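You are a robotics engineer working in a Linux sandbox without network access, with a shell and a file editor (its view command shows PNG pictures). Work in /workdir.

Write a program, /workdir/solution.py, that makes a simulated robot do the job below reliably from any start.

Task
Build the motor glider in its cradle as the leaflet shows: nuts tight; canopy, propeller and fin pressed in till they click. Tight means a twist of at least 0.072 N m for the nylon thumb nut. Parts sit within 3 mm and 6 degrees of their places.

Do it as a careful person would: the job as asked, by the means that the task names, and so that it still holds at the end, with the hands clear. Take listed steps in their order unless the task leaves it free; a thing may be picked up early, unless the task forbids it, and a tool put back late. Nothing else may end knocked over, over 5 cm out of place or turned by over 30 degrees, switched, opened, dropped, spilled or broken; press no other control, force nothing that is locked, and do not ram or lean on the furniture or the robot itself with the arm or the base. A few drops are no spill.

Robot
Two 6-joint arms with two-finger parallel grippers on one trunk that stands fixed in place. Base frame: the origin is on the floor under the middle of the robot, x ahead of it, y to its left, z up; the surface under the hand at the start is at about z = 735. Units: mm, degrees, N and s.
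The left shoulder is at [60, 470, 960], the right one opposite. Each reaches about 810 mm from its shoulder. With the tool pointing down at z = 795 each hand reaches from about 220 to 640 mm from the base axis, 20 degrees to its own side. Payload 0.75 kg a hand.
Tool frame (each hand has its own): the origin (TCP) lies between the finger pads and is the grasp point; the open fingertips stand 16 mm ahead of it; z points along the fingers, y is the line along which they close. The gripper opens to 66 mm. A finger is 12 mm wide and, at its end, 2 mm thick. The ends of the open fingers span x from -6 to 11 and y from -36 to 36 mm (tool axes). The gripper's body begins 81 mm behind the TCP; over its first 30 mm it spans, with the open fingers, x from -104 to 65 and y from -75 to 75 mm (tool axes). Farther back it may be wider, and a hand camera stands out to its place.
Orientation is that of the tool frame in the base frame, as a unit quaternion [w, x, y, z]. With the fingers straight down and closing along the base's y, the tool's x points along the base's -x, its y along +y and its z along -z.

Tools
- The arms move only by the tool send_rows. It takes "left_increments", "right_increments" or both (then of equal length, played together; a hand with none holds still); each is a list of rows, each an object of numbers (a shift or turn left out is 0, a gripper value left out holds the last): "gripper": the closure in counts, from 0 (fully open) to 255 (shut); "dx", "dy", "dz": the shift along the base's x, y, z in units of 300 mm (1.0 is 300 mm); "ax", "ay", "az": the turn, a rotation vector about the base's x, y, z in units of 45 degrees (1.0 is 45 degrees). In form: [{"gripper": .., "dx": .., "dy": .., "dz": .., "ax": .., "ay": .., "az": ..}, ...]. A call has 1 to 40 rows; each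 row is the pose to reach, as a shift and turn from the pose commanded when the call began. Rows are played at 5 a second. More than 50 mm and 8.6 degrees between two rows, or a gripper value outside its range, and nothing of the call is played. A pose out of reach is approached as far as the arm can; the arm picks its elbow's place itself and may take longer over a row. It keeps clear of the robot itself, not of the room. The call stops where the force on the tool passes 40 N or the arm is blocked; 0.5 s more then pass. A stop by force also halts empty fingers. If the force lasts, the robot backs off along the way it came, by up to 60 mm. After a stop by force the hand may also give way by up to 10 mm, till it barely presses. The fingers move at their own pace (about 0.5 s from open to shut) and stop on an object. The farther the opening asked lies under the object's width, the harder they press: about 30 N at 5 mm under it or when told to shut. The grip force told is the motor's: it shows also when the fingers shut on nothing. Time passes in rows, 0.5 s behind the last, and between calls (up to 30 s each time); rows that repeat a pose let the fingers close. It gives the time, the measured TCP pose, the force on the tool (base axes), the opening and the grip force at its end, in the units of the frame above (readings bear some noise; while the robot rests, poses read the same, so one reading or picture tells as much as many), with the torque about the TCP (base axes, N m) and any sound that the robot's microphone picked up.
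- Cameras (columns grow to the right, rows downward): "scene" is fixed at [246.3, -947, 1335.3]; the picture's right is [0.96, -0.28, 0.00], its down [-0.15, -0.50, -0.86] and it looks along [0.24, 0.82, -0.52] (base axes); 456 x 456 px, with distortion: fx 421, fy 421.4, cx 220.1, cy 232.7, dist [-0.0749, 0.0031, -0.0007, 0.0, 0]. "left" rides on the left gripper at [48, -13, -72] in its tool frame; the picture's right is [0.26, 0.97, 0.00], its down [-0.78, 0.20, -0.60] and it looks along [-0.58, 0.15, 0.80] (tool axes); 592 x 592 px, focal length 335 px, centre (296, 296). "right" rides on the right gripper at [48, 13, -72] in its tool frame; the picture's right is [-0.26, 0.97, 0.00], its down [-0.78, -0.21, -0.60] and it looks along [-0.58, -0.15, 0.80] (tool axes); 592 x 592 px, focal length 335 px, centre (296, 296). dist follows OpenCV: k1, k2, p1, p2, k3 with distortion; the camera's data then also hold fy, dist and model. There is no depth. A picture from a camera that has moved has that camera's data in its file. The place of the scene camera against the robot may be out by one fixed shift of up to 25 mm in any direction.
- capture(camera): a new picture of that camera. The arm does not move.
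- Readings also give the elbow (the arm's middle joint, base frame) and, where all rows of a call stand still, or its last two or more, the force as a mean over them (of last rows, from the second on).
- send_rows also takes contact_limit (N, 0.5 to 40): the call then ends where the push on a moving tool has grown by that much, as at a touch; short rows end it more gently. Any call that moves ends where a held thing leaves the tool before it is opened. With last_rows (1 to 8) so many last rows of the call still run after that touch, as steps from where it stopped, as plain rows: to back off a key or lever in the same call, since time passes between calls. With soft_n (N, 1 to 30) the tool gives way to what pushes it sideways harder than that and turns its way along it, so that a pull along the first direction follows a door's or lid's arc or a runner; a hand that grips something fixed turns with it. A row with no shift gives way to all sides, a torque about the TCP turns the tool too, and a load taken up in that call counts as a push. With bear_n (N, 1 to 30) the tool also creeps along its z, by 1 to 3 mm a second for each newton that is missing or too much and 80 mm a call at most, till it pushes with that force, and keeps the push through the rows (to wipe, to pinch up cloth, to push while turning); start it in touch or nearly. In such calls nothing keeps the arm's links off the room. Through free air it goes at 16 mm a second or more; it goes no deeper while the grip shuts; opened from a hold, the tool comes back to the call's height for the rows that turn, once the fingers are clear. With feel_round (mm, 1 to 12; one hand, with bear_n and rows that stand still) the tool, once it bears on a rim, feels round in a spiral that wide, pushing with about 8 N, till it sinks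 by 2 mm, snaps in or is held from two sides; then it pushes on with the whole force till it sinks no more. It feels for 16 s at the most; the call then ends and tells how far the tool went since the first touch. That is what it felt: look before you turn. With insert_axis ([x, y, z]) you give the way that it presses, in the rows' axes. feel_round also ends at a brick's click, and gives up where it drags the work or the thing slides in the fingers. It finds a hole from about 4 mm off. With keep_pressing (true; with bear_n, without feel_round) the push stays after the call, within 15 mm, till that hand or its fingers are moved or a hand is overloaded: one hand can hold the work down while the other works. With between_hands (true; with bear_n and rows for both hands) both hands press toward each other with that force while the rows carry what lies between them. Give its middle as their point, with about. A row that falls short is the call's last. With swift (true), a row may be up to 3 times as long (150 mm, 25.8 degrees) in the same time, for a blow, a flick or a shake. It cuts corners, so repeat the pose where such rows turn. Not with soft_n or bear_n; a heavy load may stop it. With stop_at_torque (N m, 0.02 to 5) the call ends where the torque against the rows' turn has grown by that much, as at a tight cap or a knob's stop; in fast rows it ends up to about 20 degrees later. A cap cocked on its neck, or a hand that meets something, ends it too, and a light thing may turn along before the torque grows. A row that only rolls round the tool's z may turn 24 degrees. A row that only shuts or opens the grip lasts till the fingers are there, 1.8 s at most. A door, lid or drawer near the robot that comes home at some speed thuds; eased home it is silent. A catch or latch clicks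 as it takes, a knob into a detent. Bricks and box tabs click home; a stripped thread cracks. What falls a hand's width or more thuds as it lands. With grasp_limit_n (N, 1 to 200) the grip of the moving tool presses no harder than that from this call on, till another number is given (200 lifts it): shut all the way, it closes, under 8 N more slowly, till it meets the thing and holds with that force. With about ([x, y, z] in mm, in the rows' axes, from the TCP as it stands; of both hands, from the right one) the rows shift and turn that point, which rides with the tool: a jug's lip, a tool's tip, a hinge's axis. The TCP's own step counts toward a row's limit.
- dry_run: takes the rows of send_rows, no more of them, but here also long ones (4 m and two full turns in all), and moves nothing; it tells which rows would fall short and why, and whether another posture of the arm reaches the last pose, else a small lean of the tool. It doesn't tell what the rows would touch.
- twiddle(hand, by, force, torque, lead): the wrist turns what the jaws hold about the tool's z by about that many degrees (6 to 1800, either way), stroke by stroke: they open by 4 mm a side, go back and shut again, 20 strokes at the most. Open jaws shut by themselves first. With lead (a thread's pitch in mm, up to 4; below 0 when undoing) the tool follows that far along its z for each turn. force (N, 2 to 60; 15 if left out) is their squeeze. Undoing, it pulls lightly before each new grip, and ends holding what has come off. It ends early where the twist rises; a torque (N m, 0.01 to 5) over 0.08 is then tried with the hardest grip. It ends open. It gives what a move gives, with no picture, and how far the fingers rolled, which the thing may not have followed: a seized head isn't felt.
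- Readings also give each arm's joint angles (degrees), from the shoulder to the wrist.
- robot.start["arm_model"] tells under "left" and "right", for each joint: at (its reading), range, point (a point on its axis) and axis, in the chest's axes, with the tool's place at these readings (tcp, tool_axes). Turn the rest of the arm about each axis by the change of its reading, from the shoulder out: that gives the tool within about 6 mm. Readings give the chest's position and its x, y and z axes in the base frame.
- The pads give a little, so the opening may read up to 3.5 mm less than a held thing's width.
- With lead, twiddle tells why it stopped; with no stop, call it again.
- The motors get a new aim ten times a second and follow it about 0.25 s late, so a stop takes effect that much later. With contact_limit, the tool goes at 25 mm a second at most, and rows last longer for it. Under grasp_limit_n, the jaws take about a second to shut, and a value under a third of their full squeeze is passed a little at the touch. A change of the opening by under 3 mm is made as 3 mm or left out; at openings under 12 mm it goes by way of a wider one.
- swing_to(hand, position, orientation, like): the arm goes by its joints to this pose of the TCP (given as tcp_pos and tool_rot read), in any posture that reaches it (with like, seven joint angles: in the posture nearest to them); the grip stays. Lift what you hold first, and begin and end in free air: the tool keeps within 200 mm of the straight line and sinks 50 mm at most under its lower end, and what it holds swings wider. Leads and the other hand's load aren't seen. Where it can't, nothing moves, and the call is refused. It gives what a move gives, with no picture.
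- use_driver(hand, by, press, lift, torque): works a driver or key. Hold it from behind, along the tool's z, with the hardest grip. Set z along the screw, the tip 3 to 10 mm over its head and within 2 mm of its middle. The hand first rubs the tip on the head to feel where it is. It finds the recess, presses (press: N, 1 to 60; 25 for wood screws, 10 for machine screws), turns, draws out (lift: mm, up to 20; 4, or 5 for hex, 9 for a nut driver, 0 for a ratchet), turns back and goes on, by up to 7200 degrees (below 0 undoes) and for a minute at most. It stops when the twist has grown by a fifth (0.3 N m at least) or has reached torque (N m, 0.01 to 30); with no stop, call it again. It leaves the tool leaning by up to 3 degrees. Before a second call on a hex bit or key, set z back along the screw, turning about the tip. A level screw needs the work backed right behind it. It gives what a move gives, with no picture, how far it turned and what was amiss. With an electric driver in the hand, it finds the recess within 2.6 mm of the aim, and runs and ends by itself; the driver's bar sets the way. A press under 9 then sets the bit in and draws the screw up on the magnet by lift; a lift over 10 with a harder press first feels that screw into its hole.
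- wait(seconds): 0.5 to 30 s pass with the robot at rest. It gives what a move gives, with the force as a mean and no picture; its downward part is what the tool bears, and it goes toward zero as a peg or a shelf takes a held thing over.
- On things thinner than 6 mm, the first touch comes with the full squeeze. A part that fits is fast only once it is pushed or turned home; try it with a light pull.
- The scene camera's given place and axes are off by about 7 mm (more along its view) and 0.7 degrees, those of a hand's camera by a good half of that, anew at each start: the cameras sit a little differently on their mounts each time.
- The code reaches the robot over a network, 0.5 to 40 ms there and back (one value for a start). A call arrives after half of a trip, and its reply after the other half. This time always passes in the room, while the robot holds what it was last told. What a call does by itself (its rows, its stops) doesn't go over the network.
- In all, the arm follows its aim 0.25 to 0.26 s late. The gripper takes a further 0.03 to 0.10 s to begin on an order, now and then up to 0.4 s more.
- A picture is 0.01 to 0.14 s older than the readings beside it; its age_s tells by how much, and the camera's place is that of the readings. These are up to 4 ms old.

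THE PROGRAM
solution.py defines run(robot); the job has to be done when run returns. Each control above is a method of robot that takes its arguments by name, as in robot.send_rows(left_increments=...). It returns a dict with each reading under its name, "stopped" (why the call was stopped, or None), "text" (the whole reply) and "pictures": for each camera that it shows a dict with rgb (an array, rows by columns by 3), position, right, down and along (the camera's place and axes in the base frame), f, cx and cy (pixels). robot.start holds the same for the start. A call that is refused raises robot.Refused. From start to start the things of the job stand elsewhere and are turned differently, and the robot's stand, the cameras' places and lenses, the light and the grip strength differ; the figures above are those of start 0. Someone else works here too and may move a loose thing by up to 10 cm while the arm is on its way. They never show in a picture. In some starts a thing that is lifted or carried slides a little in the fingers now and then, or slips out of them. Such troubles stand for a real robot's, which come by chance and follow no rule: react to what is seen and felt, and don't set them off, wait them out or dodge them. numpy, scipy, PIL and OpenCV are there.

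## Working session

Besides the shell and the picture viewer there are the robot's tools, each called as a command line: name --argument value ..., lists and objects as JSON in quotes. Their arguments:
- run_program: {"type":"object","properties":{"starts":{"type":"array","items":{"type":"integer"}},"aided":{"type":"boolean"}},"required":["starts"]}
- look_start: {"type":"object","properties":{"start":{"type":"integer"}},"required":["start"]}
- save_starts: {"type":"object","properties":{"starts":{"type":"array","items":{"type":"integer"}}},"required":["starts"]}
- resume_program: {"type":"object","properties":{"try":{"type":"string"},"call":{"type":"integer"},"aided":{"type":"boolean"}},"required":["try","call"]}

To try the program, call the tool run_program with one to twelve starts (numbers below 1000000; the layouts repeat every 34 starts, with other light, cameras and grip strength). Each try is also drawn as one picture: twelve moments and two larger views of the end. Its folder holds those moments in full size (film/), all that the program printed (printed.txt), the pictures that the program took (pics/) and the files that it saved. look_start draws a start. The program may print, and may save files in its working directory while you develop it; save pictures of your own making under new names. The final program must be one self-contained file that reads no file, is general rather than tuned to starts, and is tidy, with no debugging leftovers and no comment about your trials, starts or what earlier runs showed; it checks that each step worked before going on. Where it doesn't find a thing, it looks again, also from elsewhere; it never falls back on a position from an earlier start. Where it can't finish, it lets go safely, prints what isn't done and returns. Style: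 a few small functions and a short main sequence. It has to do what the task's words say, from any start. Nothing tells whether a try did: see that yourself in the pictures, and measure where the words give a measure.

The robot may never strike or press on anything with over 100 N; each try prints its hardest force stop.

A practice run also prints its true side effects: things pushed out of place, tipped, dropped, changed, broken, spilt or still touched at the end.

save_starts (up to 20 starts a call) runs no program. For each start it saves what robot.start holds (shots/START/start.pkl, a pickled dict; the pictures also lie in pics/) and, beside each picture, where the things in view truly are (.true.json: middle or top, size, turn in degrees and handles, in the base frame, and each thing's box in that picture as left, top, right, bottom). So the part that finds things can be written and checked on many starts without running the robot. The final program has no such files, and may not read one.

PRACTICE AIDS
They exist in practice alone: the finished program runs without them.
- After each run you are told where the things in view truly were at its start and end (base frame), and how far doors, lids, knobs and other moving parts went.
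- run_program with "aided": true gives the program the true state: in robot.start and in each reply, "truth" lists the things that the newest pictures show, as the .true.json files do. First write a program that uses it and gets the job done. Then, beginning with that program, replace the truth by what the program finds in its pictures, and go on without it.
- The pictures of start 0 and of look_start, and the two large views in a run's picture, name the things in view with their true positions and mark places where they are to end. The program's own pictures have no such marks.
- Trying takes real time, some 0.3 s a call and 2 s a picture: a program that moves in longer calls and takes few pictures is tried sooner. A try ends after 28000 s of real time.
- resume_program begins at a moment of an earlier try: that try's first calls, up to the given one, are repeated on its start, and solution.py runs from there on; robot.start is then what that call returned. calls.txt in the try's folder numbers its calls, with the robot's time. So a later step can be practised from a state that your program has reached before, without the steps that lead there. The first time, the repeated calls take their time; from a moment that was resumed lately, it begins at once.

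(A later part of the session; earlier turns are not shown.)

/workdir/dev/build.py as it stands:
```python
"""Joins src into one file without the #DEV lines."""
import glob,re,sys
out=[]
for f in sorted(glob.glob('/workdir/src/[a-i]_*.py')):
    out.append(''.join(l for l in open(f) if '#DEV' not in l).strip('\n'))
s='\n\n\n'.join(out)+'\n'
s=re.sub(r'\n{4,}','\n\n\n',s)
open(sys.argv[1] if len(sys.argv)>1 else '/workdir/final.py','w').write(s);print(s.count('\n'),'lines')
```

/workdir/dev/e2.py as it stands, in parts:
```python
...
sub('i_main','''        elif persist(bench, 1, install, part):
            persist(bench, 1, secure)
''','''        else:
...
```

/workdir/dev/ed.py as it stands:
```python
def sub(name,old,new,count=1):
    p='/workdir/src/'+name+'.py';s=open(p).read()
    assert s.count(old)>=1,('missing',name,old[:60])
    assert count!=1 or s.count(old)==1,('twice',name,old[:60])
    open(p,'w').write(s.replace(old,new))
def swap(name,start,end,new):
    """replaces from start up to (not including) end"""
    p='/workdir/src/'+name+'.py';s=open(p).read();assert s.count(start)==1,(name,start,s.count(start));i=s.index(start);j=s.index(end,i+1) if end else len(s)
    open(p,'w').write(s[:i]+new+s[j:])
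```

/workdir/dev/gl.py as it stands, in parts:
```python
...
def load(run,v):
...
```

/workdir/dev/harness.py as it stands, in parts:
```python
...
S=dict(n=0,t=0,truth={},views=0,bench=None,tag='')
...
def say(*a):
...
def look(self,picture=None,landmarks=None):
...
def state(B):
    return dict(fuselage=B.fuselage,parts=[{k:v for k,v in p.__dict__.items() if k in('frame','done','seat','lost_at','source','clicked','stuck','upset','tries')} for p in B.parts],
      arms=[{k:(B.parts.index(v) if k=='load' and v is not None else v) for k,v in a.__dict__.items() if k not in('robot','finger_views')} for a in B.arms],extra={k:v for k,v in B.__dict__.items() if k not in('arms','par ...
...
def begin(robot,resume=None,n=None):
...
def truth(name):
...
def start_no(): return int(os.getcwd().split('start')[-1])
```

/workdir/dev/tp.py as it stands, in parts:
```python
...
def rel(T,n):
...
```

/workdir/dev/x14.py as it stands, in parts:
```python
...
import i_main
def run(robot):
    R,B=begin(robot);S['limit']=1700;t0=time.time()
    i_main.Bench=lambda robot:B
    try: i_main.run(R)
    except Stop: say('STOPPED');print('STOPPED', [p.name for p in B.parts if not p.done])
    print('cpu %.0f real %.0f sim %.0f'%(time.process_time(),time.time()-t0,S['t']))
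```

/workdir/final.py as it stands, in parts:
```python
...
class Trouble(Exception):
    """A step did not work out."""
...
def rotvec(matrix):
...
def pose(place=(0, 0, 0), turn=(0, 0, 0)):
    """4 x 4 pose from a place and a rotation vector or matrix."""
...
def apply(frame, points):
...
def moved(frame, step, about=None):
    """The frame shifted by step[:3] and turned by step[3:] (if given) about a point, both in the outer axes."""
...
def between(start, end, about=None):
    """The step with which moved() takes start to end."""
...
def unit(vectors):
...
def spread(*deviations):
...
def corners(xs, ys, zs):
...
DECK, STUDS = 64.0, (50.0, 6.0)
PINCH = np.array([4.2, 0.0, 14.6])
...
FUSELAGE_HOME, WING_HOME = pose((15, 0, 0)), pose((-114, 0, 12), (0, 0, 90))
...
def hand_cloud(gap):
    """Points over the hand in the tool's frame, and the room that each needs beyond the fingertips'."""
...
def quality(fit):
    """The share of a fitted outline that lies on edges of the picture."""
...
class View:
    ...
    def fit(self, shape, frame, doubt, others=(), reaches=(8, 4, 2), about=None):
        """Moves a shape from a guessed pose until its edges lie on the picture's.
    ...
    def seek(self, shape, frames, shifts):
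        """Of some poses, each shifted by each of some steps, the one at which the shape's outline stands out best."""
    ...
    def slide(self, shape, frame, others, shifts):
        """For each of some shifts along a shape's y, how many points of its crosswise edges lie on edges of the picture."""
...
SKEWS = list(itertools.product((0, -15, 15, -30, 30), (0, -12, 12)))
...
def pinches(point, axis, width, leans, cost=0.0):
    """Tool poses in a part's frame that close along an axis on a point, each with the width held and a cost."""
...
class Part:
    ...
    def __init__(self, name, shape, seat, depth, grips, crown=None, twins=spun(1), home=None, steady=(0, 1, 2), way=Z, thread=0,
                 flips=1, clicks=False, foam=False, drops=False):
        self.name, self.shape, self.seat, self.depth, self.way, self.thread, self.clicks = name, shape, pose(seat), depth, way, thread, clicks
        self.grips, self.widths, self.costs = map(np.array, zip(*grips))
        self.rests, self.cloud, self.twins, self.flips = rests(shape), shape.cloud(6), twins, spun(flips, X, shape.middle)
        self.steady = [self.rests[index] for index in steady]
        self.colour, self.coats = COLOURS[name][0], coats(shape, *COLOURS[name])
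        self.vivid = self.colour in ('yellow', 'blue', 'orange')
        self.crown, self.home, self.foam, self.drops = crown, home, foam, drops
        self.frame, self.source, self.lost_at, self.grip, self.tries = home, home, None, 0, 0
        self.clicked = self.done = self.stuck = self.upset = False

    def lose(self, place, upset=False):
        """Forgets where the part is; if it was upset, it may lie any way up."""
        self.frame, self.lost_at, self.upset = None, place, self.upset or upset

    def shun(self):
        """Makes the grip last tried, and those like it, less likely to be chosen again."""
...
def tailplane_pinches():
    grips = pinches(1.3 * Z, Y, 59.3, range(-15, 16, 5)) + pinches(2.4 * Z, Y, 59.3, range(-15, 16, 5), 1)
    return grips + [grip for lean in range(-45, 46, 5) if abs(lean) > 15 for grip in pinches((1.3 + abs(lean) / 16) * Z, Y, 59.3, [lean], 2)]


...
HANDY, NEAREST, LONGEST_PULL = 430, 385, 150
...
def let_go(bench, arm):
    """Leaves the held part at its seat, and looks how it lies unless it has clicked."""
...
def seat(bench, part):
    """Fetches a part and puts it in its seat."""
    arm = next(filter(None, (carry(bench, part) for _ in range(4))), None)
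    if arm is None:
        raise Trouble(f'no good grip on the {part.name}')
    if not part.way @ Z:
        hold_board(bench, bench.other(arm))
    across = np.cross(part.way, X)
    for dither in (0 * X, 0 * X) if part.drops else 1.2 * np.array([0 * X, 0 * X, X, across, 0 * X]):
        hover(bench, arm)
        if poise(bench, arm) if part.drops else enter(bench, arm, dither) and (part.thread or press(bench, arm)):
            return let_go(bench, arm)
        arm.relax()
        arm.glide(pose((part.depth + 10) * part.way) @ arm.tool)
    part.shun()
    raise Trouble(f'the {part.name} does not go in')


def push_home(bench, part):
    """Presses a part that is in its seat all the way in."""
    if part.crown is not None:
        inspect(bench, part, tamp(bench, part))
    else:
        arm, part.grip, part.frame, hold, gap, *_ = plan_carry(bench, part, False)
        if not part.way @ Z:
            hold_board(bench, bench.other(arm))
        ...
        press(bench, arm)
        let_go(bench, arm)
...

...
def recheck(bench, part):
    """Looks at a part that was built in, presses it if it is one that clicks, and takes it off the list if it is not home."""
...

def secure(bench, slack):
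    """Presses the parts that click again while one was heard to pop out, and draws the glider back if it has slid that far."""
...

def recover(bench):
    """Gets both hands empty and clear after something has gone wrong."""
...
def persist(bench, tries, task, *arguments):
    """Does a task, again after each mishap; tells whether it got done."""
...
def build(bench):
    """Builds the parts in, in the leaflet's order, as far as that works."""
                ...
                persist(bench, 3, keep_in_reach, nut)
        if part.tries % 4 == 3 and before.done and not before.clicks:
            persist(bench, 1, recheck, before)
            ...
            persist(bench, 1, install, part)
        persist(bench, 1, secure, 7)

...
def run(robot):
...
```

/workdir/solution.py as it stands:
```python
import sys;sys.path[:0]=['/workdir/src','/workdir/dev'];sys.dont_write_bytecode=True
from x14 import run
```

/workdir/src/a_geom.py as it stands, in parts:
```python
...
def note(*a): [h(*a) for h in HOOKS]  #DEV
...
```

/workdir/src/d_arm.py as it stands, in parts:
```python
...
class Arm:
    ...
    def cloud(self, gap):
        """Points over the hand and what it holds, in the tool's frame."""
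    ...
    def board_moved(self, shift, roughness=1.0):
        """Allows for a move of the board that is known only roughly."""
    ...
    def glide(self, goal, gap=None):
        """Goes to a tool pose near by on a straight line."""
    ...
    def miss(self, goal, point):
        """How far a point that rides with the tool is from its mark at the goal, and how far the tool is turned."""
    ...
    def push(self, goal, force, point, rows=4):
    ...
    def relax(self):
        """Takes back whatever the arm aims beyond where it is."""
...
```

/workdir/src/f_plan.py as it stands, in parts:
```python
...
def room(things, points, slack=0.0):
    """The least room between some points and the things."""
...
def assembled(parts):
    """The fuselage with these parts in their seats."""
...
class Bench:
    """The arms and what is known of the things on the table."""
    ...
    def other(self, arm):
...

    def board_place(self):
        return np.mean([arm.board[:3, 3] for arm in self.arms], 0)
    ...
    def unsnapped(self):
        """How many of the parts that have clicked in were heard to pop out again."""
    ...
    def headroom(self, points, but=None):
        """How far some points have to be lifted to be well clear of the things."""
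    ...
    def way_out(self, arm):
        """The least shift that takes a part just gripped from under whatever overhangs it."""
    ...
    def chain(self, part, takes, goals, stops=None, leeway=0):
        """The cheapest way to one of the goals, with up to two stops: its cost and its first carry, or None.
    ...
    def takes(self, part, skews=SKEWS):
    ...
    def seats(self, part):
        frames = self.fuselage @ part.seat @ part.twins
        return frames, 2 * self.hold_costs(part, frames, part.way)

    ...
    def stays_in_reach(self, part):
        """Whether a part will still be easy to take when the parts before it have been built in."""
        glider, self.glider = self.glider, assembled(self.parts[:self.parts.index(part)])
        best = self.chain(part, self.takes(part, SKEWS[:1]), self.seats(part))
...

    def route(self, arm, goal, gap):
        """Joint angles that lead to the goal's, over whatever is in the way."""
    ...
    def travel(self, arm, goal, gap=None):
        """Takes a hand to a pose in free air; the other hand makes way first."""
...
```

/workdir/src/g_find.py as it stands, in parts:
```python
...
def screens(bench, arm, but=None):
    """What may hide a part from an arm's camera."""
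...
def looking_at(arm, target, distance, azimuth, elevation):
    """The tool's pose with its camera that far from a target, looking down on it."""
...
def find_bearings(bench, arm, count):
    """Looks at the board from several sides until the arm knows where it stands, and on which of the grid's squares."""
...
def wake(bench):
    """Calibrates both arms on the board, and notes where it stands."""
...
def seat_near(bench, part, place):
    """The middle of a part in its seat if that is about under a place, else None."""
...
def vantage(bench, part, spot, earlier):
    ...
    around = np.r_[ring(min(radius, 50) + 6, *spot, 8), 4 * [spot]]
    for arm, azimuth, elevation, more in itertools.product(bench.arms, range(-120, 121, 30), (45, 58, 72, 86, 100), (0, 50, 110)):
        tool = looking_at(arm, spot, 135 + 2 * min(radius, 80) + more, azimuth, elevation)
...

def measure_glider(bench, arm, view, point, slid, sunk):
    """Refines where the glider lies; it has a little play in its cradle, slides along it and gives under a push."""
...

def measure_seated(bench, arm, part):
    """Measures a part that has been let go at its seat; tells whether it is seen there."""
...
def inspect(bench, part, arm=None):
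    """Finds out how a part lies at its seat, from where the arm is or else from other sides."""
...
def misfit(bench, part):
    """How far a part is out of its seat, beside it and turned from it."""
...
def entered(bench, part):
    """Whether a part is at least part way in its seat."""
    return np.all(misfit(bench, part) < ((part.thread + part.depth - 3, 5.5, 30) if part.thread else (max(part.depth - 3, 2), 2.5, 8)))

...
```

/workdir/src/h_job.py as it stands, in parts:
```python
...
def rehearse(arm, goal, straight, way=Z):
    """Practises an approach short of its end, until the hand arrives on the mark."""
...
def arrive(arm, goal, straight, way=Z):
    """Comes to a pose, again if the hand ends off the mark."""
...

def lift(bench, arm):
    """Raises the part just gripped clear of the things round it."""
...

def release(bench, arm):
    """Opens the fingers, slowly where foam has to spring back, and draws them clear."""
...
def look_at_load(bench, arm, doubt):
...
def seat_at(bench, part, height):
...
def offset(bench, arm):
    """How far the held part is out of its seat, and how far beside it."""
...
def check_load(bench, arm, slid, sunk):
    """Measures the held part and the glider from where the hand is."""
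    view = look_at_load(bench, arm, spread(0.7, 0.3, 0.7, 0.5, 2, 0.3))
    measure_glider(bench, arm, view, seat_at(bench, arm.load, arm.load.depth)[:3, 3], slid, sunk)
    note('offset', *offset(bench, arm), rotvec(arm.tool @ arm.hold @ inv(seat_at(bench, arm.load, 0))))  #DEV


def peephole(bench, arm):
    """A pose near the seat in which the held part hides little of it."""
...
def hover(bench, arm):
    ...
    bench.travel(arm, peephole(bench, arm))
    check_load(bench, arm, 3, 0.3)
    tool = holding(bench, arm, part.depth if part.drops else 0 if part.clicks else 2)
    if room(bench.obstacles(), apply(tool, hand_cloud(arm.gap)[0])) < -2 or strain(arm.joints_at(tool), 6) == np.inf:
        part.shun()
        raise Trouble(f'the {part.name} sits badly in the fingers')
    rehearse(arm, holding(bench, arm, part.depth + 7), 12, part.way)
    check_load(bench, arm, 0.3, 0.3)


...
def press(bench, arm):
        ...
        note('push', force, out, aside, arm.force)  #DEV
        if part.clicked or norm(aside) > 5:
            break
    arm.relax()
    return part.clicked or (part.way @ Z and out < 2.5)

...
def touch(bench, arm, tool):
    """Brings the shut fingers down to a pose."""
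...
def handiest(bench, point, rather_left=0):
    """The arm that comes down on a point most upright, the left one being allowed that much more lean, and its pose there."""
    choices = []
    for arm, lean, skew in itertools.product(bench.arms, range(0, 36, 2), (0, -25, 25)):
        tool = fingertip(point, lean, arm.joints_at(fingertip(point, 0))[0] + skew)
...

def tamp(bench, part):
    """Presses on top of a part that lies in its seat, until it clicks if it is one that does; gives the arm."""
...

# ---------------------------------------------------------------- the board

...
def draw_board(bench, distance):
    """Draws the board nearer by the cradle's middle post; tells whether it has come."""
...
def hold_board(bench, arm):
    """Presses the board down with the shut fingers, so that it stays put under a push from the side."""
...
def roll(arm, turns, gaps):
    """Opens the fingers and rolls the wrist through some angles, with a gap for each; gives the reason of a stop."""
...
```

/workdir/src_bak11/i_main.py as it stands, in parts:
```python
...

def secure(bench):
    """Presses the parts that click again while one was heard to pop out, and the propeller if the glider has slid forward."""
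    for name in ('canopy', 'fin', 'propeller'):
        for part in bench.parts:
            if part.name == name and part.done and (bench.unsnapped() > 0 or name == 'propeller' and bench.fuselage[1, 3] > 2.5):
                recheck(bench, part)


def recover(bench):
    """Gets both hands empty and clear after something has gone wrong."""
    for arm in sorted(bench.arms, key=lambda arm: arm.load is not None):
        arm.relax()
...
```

```bash
cd /workdir/dev; cat > e8.py <<'E'
from ed import *
# ---- kit
sub('e_kit','''    grips = pinches(1.3 * Z, Y, 59.3, range(-15, 16, 5)) + pinches(2.4 * Z, Y, 59.3, range(-15, 16, 5), 1)
''','''    """Grips on its edges: deep ones beside the pins, and shallow ones for when it lies on something."""
    grips = [grip for point, cost in (((9, 0, -1.5), 0), ((-9, 0, -1.5), 0), (1.3 * Z, 1), (2.4 * Z, 2))
             for grip in pinches(np.array(point), Y, 59.3, range(-15, 16, 5), cost)]
''')
sub('e_kit',"Y, 59.3, [lean], 2)]","Y, 59.3, [lean], 3)]")
sub('e_kit',"self.clicked = self.done = self.stuck = self.upset = False","self.clicked = self.done = self.stuck = self.fast = self.upset = False")
sub('e_kit',"self.frame, self.lost_at, self.upset = None, place, self.upset or upset","self.frame, self.lost_at, self.upset, self.fast = None, place, self.upset or upset, False")
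# ---- plan
sub('f_plan',"        frames = self.fuselage @ part.seat @ part.twins\n","        frames = self.fuselage @ pose(part.drops * part.depth * Z) @ part.seat @ part.twins\n")
sub('f_plan','''    def board_place(self):''','''    def free(self):
        return [arm for arm in self.arms if arm.load is None]

    def board_place(self):''')
swap('f_plan','''        glider, self.glider = self.glider, assembled(self.parts[:self''','''    def route(''','''        before = self.parts[:self.parts.index(part)]
        glider, self.glider = self.glider, assembled(before)
        cost, carry = self.chain(part, self.takes(part, SKEWS[:1]), self.seats(part)) or (np.inf, None)
        self.glider = glider
        if cost > 9:
            return False
        hand, coming = apply(carry.start @ carry.take, hand_cloud(carry.gap)[0]), [other for other in before if not other.done]
        return all(room([(other.shape, self.fuselage @ other.seat)], hand + lift * Z) > 14 for other in coming for lift in range(0, 91, 15))

''')
# ---- find
sub('g_find',"in itertools.product(bench.arms, range(-120, 121, 30)","in itertools.product(bench.free(), range(-120, 121, 30)")
swap('g_find','def measure_glider(','def measure_seated(','''def rolled(turn):
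    """The fuselage's frame when it has rolled that far in its cradle."""
    return moved(FUSELAGE_HOME, (0, 0, abs(turn) / 10, 0, turn, 0), apply(FUSELAGE_HOME, 54 * Z))


def beside_glider(bench, arm):
    return [thing for thing in screens(bench, arm) if thing[0] is not bench.glider]


def measure_glider(bench, arm, view, point, slid, sunk):
    """Refines where the glider lies: it slides along its cradle, gives under a push and may roll. Gives the share of it that is seen."""
    others, shifts = beside_glider(bench, arm), np.arange(-12, 12.1, 0.5)
    guess, doubt = moved(FUSELAGE_HOME, bench.fuselage[1, 3] * Y), spread(0.7, 0.6, sunk, sunk / 4, 0.7, 0.2)

    def oddness(shift):
        return np.minimum((shift / slid) ** 2, 10)

    shift = shifts[np.argmax(view.slide(bench.glider, guess, others, shifts) - oddness(shifts))]
    fits = [view.fit(bench.glider, moved(guess, along * Y), doubt, others, (10, 5, 3, 2), point) for along in {0, shift * (abs(shift) > 1)}]
    grid = corners(np.arange(-3, 3.1), np.arange(-4, 20), np.arange(-2, 2.1)) if slid < 10 else corners((-2, 0, 2), np.arange(-52, 61), (0, 3, 6))
    for frames in ([moved(FUSELAGE_HOME, (0, 0, 0, 0, 0, turn)) for turn in (0, -1.5, 1.5)], [rolled(turn) for turn in (-20, -14, -8, 8, 14, 20)]):
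        if max(map(quality, fits)) < 0.65:
            far = view.fit(bench.glider, view.seek(bench.glider, frames, grid), doubt + spread(1, 3, 1, 0.5, 2, 0.5), others, (6, 3, 2), point)
            fits += [far] if quality(far) > max(map(quality, fits)) + 0.15 else []
    frame, _, agree, expected = max(fits, key=lambda fit: fit[2] - oddness(fit[0][1, 3] - guess[1, 3]))
    note('glider', [fit[2:] for fit in fits], between(FUSELAGE_HOME, frame, point))  #DEV
    if agree > max(20, 0.5 * expected):
        bench.fuselage = frame
    return (agree + 15) / (expected + 15)


def comes_along(bench, arm, shift):
    """Whether the glider is seen to have followed a shift of the hand."""
    view, doubt, pinch = arm.look(), spread(1, 2, 1.5, 2, 3, 2), apply(arm.tool, PINCH)
    stays, follows = [view.fit(bench.glider, pose(step) @ bench.fuselage, doubt, beside_glider(bench, arm), (10, 5, 3, 2), pinch)
                      for step in (0 * shift, shift)]
    note('along', shift, stays[2:], follows[2:], between(bench.fuselage, follows[0], pinch))  #DEV
    return quality(follows) > max(quality(stays) + 0.15, 0.45) and between(bench.fuselage, follows[0], pinch)[:3] @ unit(shift) > 5


def find_board_again(bench, arm):
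    """Makes sure with a free hand where the board stands, and passes that on to the other arm if it has moved."""
    bench.fuselage, other = FUSELAGE_HOME, bench.other(arm)
    arm.board_moved(0 * X)
    find_bearings(bench, arm, 1)
    shift = (arm.board - other.board)[:3, 3] * (1, 1, 0)
    if norm(shift) > 20:
        other.board_moved(shift, 0.3)


def find_glider(bench):
    """Looks for the glider with a free hand, also far from its place."""
    arm = bench.free()[0]
    side = 1 if arm.side == 'left' else -1
    for attempt, (along, azimuth) in enumerate(((30, -45), (-20, -60), (90, -20))):
        target = apply(FUSELAGE_HOME, (0, side * along, DECK))
        bench.travel(arm, looking_at(arm, target, 250, side * azimuth, 62), 66)
        if measure_glider(bench, arm, arm.look(), target, 20, 0.3) > 0.5 and (attempt or abs(bench.fuselage[1, 3]) < 35):
            return
        if attempt == 0:
            find_board_again(bench, arm)
    raise Trouble('the glider is not found')


''')
sub('g_find','''    return np.all(misfit(bench, part) < ((part.thread + part.depth - 3, 5.5, 30) if part.thread else (max(part.depth - 3, 2), 2.5, 8)))''',
'''    limits = (part.thread + part.depth - 3, 5.5, 30) if part.thread else (max(part.depth - 3, 2), 2.5, 8)
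    return part.fast or np.all(misfit(bench, part) < limits)''')
# ---- job
swap('h_job','def lift(','def release(','''def pull(bench, arm, shift):
    """Draws the held part away and tells whether it has come free; if it sticks or the glider comes along, takes it back."""
    start = arm.tool
    on_glider = room([(bench.glider, bench.fuselage)], apply(start @ arm.hold, arm.load.cloud)) < 4
    arm.glide(pose(shift) @ start)
    if arm.force[2] < -7 or (on_glider and comes_along(bench, arm, (arm.tool - start)[:3, 3])):
        arm.glide(pose(-shift) @ arm.tool)
        return False
    return True


def lift(bench, arm):
    """Raises the part just gripped clear of the things round it."""
    part, shift, start = arm.load, bench.way_out(arm), arm.tool
    height = max(part.depth + 15, bench.headroom(apply(start, arm.cloud(arm.gap)) + shift)) + 8
    note('lift', shift, height)  #DEV
    for step in [5 * Z, 5 * Z + shift] if shift.any() else []:
        arm.glide(pose(step) @ start)
    if not pull(bench, arm, height * Z + shift + (start - arm.tool)[:3, 3]):
        part.fast = seat_near(bench, part, apply(start, PINCH)) is not None and apply(start, PINCH)[2] > 45
        raise Trouble(f'the {part.name} does not come free')
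    part.source, part.frame = part.frame if apply(start, PINCH)[2] < 45 else part.source, None


''')
sub('h_job','''    """Measures the held part and the glider from where the hand is."""
    view = look_at_load(bench, arm, spread(0.7, 0.3, 0.7, 0.5, 2, 0.3))
    measure_glider(bench, arm, view, seat_at(bench, arm.load, arm.load.depth)[:3, 3], slid, sunk)
    note('offset', *offset(bench, arm), rotvec(arm.tool @ arm.hold @ inv(seat_at(bench, arm.load, 0))))  #DEV
''','''    """Measures the held part and the glider from where the hand is; tells whether the glider is seen."""
    view = look_at_load(bench, arm, spread(0.7, 0.3, 0.7, 0.5, 2, 0.3))
    seen = measure_glider(bench, arm, view, seat_at(bench, arm.load, arm.load.depth)[:3, 3], slid, sunk)
    note('offset', *offset(bench, arm), rotvec(arm.tool @ arm.hold @ inv(seat_at(bench, arm.load, 0))))  #DEV
    return seen > 0.38
''')
sub('h_job','''    check_load(bench, arm, 3, 0.3)
    tool = holding''','''    if not check_load(bench, arm, 3, 0.3) or astray(bench, 15):
        settle(bench)
        bench.travel(arm, peephole(bench, arm))
        check_load(bench, arm, 3, 0.3)
    tool = holding''')
sub('h_job','''        raise Trouble(f'the {part.name} sits badly in the fingers')
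''','''        raise Trouble(f'the {part.name} sits badly in the fingers')
    if not part.way @ Z and bench.other(arm).aim is None:
        hold_board(bench, bench.other(arm))
''')
sub('h_job','''        if part.clicked or norm(aside) > 5:
            break
    arm.relax()
    return part.clicked or (part.way @ Z and out < 2.5)''','''        if part.clicked or norm(aside) > 5 or out * part.way[2] < -6:
            break
    arm.relax()
    return part.clicked or (part.way @ Z and -6 < out < 2.5)''')
sub('h_job',"in itertools.product(bench.arms, range(0, 36, 2)","in itertools.product(bench.free(), range(0, 36, 2)")
swap('h_job','def tamp(','# ---------------------------------------------------------------- the board','''def tamp(bench, point, forces, start=None):
    """Presses the shut fingers on a point, coming from a start, with these forces in turn; gives the arm and whether it has clicked."""
    arm, tool = handiest(bench, point)
    touch(bench, arm, pose(Z + (0 if start is None else start - point)) @ tool)
    for force in forces:
        arm.push(tool, -force * Z, point, 2 if start is None else 8)
        note('tamp', force, arm.miss(tool, point)[:3], arm.force)  #DEV
        if (clicked := arm.clicked) or norm(arm.miss(tool, point)[:2]) > 6:
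            break
    withdraw(arm)
    arm.grip(66)
    return arm, clicked


def withdraw(arm):
    arm.relax()
    arm.glide(pose(40 * Z) @ arm.tool)


# ---------------------------------------------------------------- the glider in its cradle

def astray(bench, slack):
    """Whether the glider has rolled, or slid by more than the slack."""
    return abs(bench.fuselage[2, 0]) > 0.06 or abs(bench.fuselage[1, 3]) > slack


def roll_back(bench):
    """Rights the glider by pressing on its high side, between the studs."""
    crown = np.array([13 * np.sign(bench.fuselage[2, 0]), np.mean(STUDS), 80])
    crown[2] += 9 * any(part.done for part in bench.parts if part.name == 'wing')
    tamp(bench, apply(moved(FUSELAGE_HOME, bench.fuselage[1, 3] * Y), crown), [5], apply(bench.fuselage, crown))


def slide_back(bench):
    """Draws the glider to the stop behind its tail, by its front stud."""
    stud = np.array([0, STUDS[0], 94.5])
    arm, tool = handiest(bench, apply(bench.fuselage, stud))
    bench.travel(arm, pose(30 * Z) @ tool, 30)
    measure_glider(bench, arm, arm.look(), apply(tool, PINCH), 3, 0.3)
    point, slid = apply(bench.fuselage, stud), bench.fuselage[1, 3]
    tool = pose(point - apply(tool, PINCH)) @ tool
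    rehearse(arm, pose(14 * Z) @ tool, 12)
    arrive(arm, tool, 14)
    arm.grip(0, 8)
    arm.push(pose(-slid * Y) @ arm.tool, -1.5 * np.sign(slid) * Y, point, 8)
    arm.relax()
    arm.grip(30)
    arm.glide(pose(35 * Z) @ arm.tool)
    note('slid back', slid)  #DEV
    bench.fuselage = FUSELAGE_HOME


def settle(bench):
    """Looks how the glider lies in its cradle, and sets it straight."""
    for arm in bench.free():
        if arm.aim is not None:
            withdraw(arm)
    for attempt in range(4):
        find_glider(bench)
        if not astray(bench, 2):
            return
        (roll_back if astray(bench, np.inf) else slide_back)(bench)
    raise Trouble('the glider does not lie straight in its cradle')


''')
# ---- main
sub('i_main','''    if not part.way @ Z:
        hold_board(bench, bench.other(arm))
    across''','''    across''')
sub('i_main','''        arm.glide(pose((part.depth + 10) * part.way) @ arm.tool)
    part.shun()''','''        if not pull(bench, arm, (part.depth + 14) * part.way):
            return let_go(bench, arm)
    part.shun()''')
sub('i_main','''        inspect(bench, part, tamp(bench, part))
''','''        arm, clicked = tamp(bench, apply(seat_at(bench, part, 0), part.crown), np.arange(4, 17, 2.5) if part.clicks else [4])
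        part.clicked |= clicked and part.clicks
        inspect(bench, part, arm)
''')
swap('i_main','def secure(','def recover(','''def secure(bench):
    """Presses the parts that click again while one was heard to pop out, and sets the glider straight if it has shifted."""
    for name in ('canopy', 'fin', 'propeller'):
        for part in bench.parts:
            if part.name == name and part.done and bench.unsnapped() > 0:
                recheck(bench, part)
    if astray(bench, 2 if bench.parts[-1].done else 7):
        settle(bench)


''')
sub('i_main','''        if part.tries % 4 == 3 and''','''        if part.tries > 1:
            persist(bench, 1, settle)
        if part.tries % 4 == 3 and''')
sub('i_main',"persist(bench, 1, secure, 7)","persist(bench, 1, secure)")
swap('i_main','def run(','','''def run(robot):
    bench, undone = Bench(robot), []
    if persist(bench, 3, wake):
        persist(bench, 3, draw_board, HANDY)
        note('CP', 'pulled')  #DEV
        persist(bench, 1, search, bench.parts)
        note('CP', 'found')  #DEV
        build(bench)
        undone += ['the board is not back in its place'] * (not persist(bench, 3, return_board))
        undone += ['the glider is not straight in its cradle'] * (not persist(bench, 2, settle))
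        persist(bench, 2, secure)
    persist(bench, 3, park_both)
    undone += [f'the {part.name} is not built in' for part in bench.parts if not part.done] + ['a part has popped out'] * (bench.unsnapped() > 0)
    print(f"Not done: {'; '.join(undone)}" if undone else 'The glider is built.')
''')
E
python e8.py; sed -i "s/'clicked','stuck','upset','tries'/'clicked','stuck','upset','tries','fast'/" harness.py; python build.py; python names.py
```

```text
2487 lines
```

```bash
cd /workdir/dev; cat > x18.py <<'E'
from harness import *
import i_main
from i_main import *
from tp import rel
def upset(B,shift):
    stud=np.array([0,STUDS[0],94.5]);arm,tool=handiest(B,apply(B.fuselage,stud))
    B.travel(arm,pose(30*Z)@tool,30);arm.look();rehearse(arm,pose(14*Z)@tool,12);arrive(arm,tool,14);arm.grip(0,8)
    arm.push(pose(shift)@arm.tool,1.5*unit(shift),apply(tool,PINCH),8);arm.relax();arm.grip(36);arm.glide(pose(35*Z)@arm.tool);arm.look()
    say('UPSET',shift,truth('fusel'))
def run(robot):
    R,B=begin(robot);S['limit']=620;k=start_no()%4
    try:
        wake(B);draw_board(B,HANDY)
        for i in (6,7,8):
            p=B.parts[i]
            if i==8 and k<2:
                upset(B,np.array([(13.,0,0),(-13.,12,0)][k]))
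            for t in range(2):
                if persist(B,1,install,p): break
            say('RESULT',p.name,p.done,rel(S['truth'],p.name[:4]))
            if not p.done: break
        if k>=2: upset(B,np.array([(0,22.,0),(14.,0,0)][k-2]))
        persist(B,1,settle);say('RESULT settle',B.fuselage[:3,3],truth('fusel'))
    except (Stop,Trouble) as e: say('STOPPED',e)
E
cat tp.py | head -12; cd ..; sed -i 's/from x[0-9]* import/from x18 import/' solution.py
```

```text
"""tp.py runglob: tailplane drops"""
import pickle,sys,glob,re,numpy as np
np.set_printoptions(precision=1,suppress=True,linewidth=200)
def rel(T,n):
    b=T['blue project board'][0];F=T['glider fuselage'][0];a=np.radians(b['yaw']+90);R=np.array([[np.cos(a),np.sin(a)],[-np.sin(a),np.cos(a)]])
    t=[l[0] for k,l in T.items() if n in k][0];o=b if n=='fusel' else F
    return np.r_[R@np.subtract(t['centre'][:2],o['centre'][:2]),np.array(t['foot_top_z'])-747,t['tilt'],(t['yaw']-o['yaw']+90)%180-90]
if __name__=='__main__':
  for d in sorted(glob.glob('/workdir/runs/'+sys.argv[1]+'*')):
    L=open(d+'/log.txt').read().split('\n')
    for i,l in enumerate(L):
        if 'seated tailplane' in l:
```

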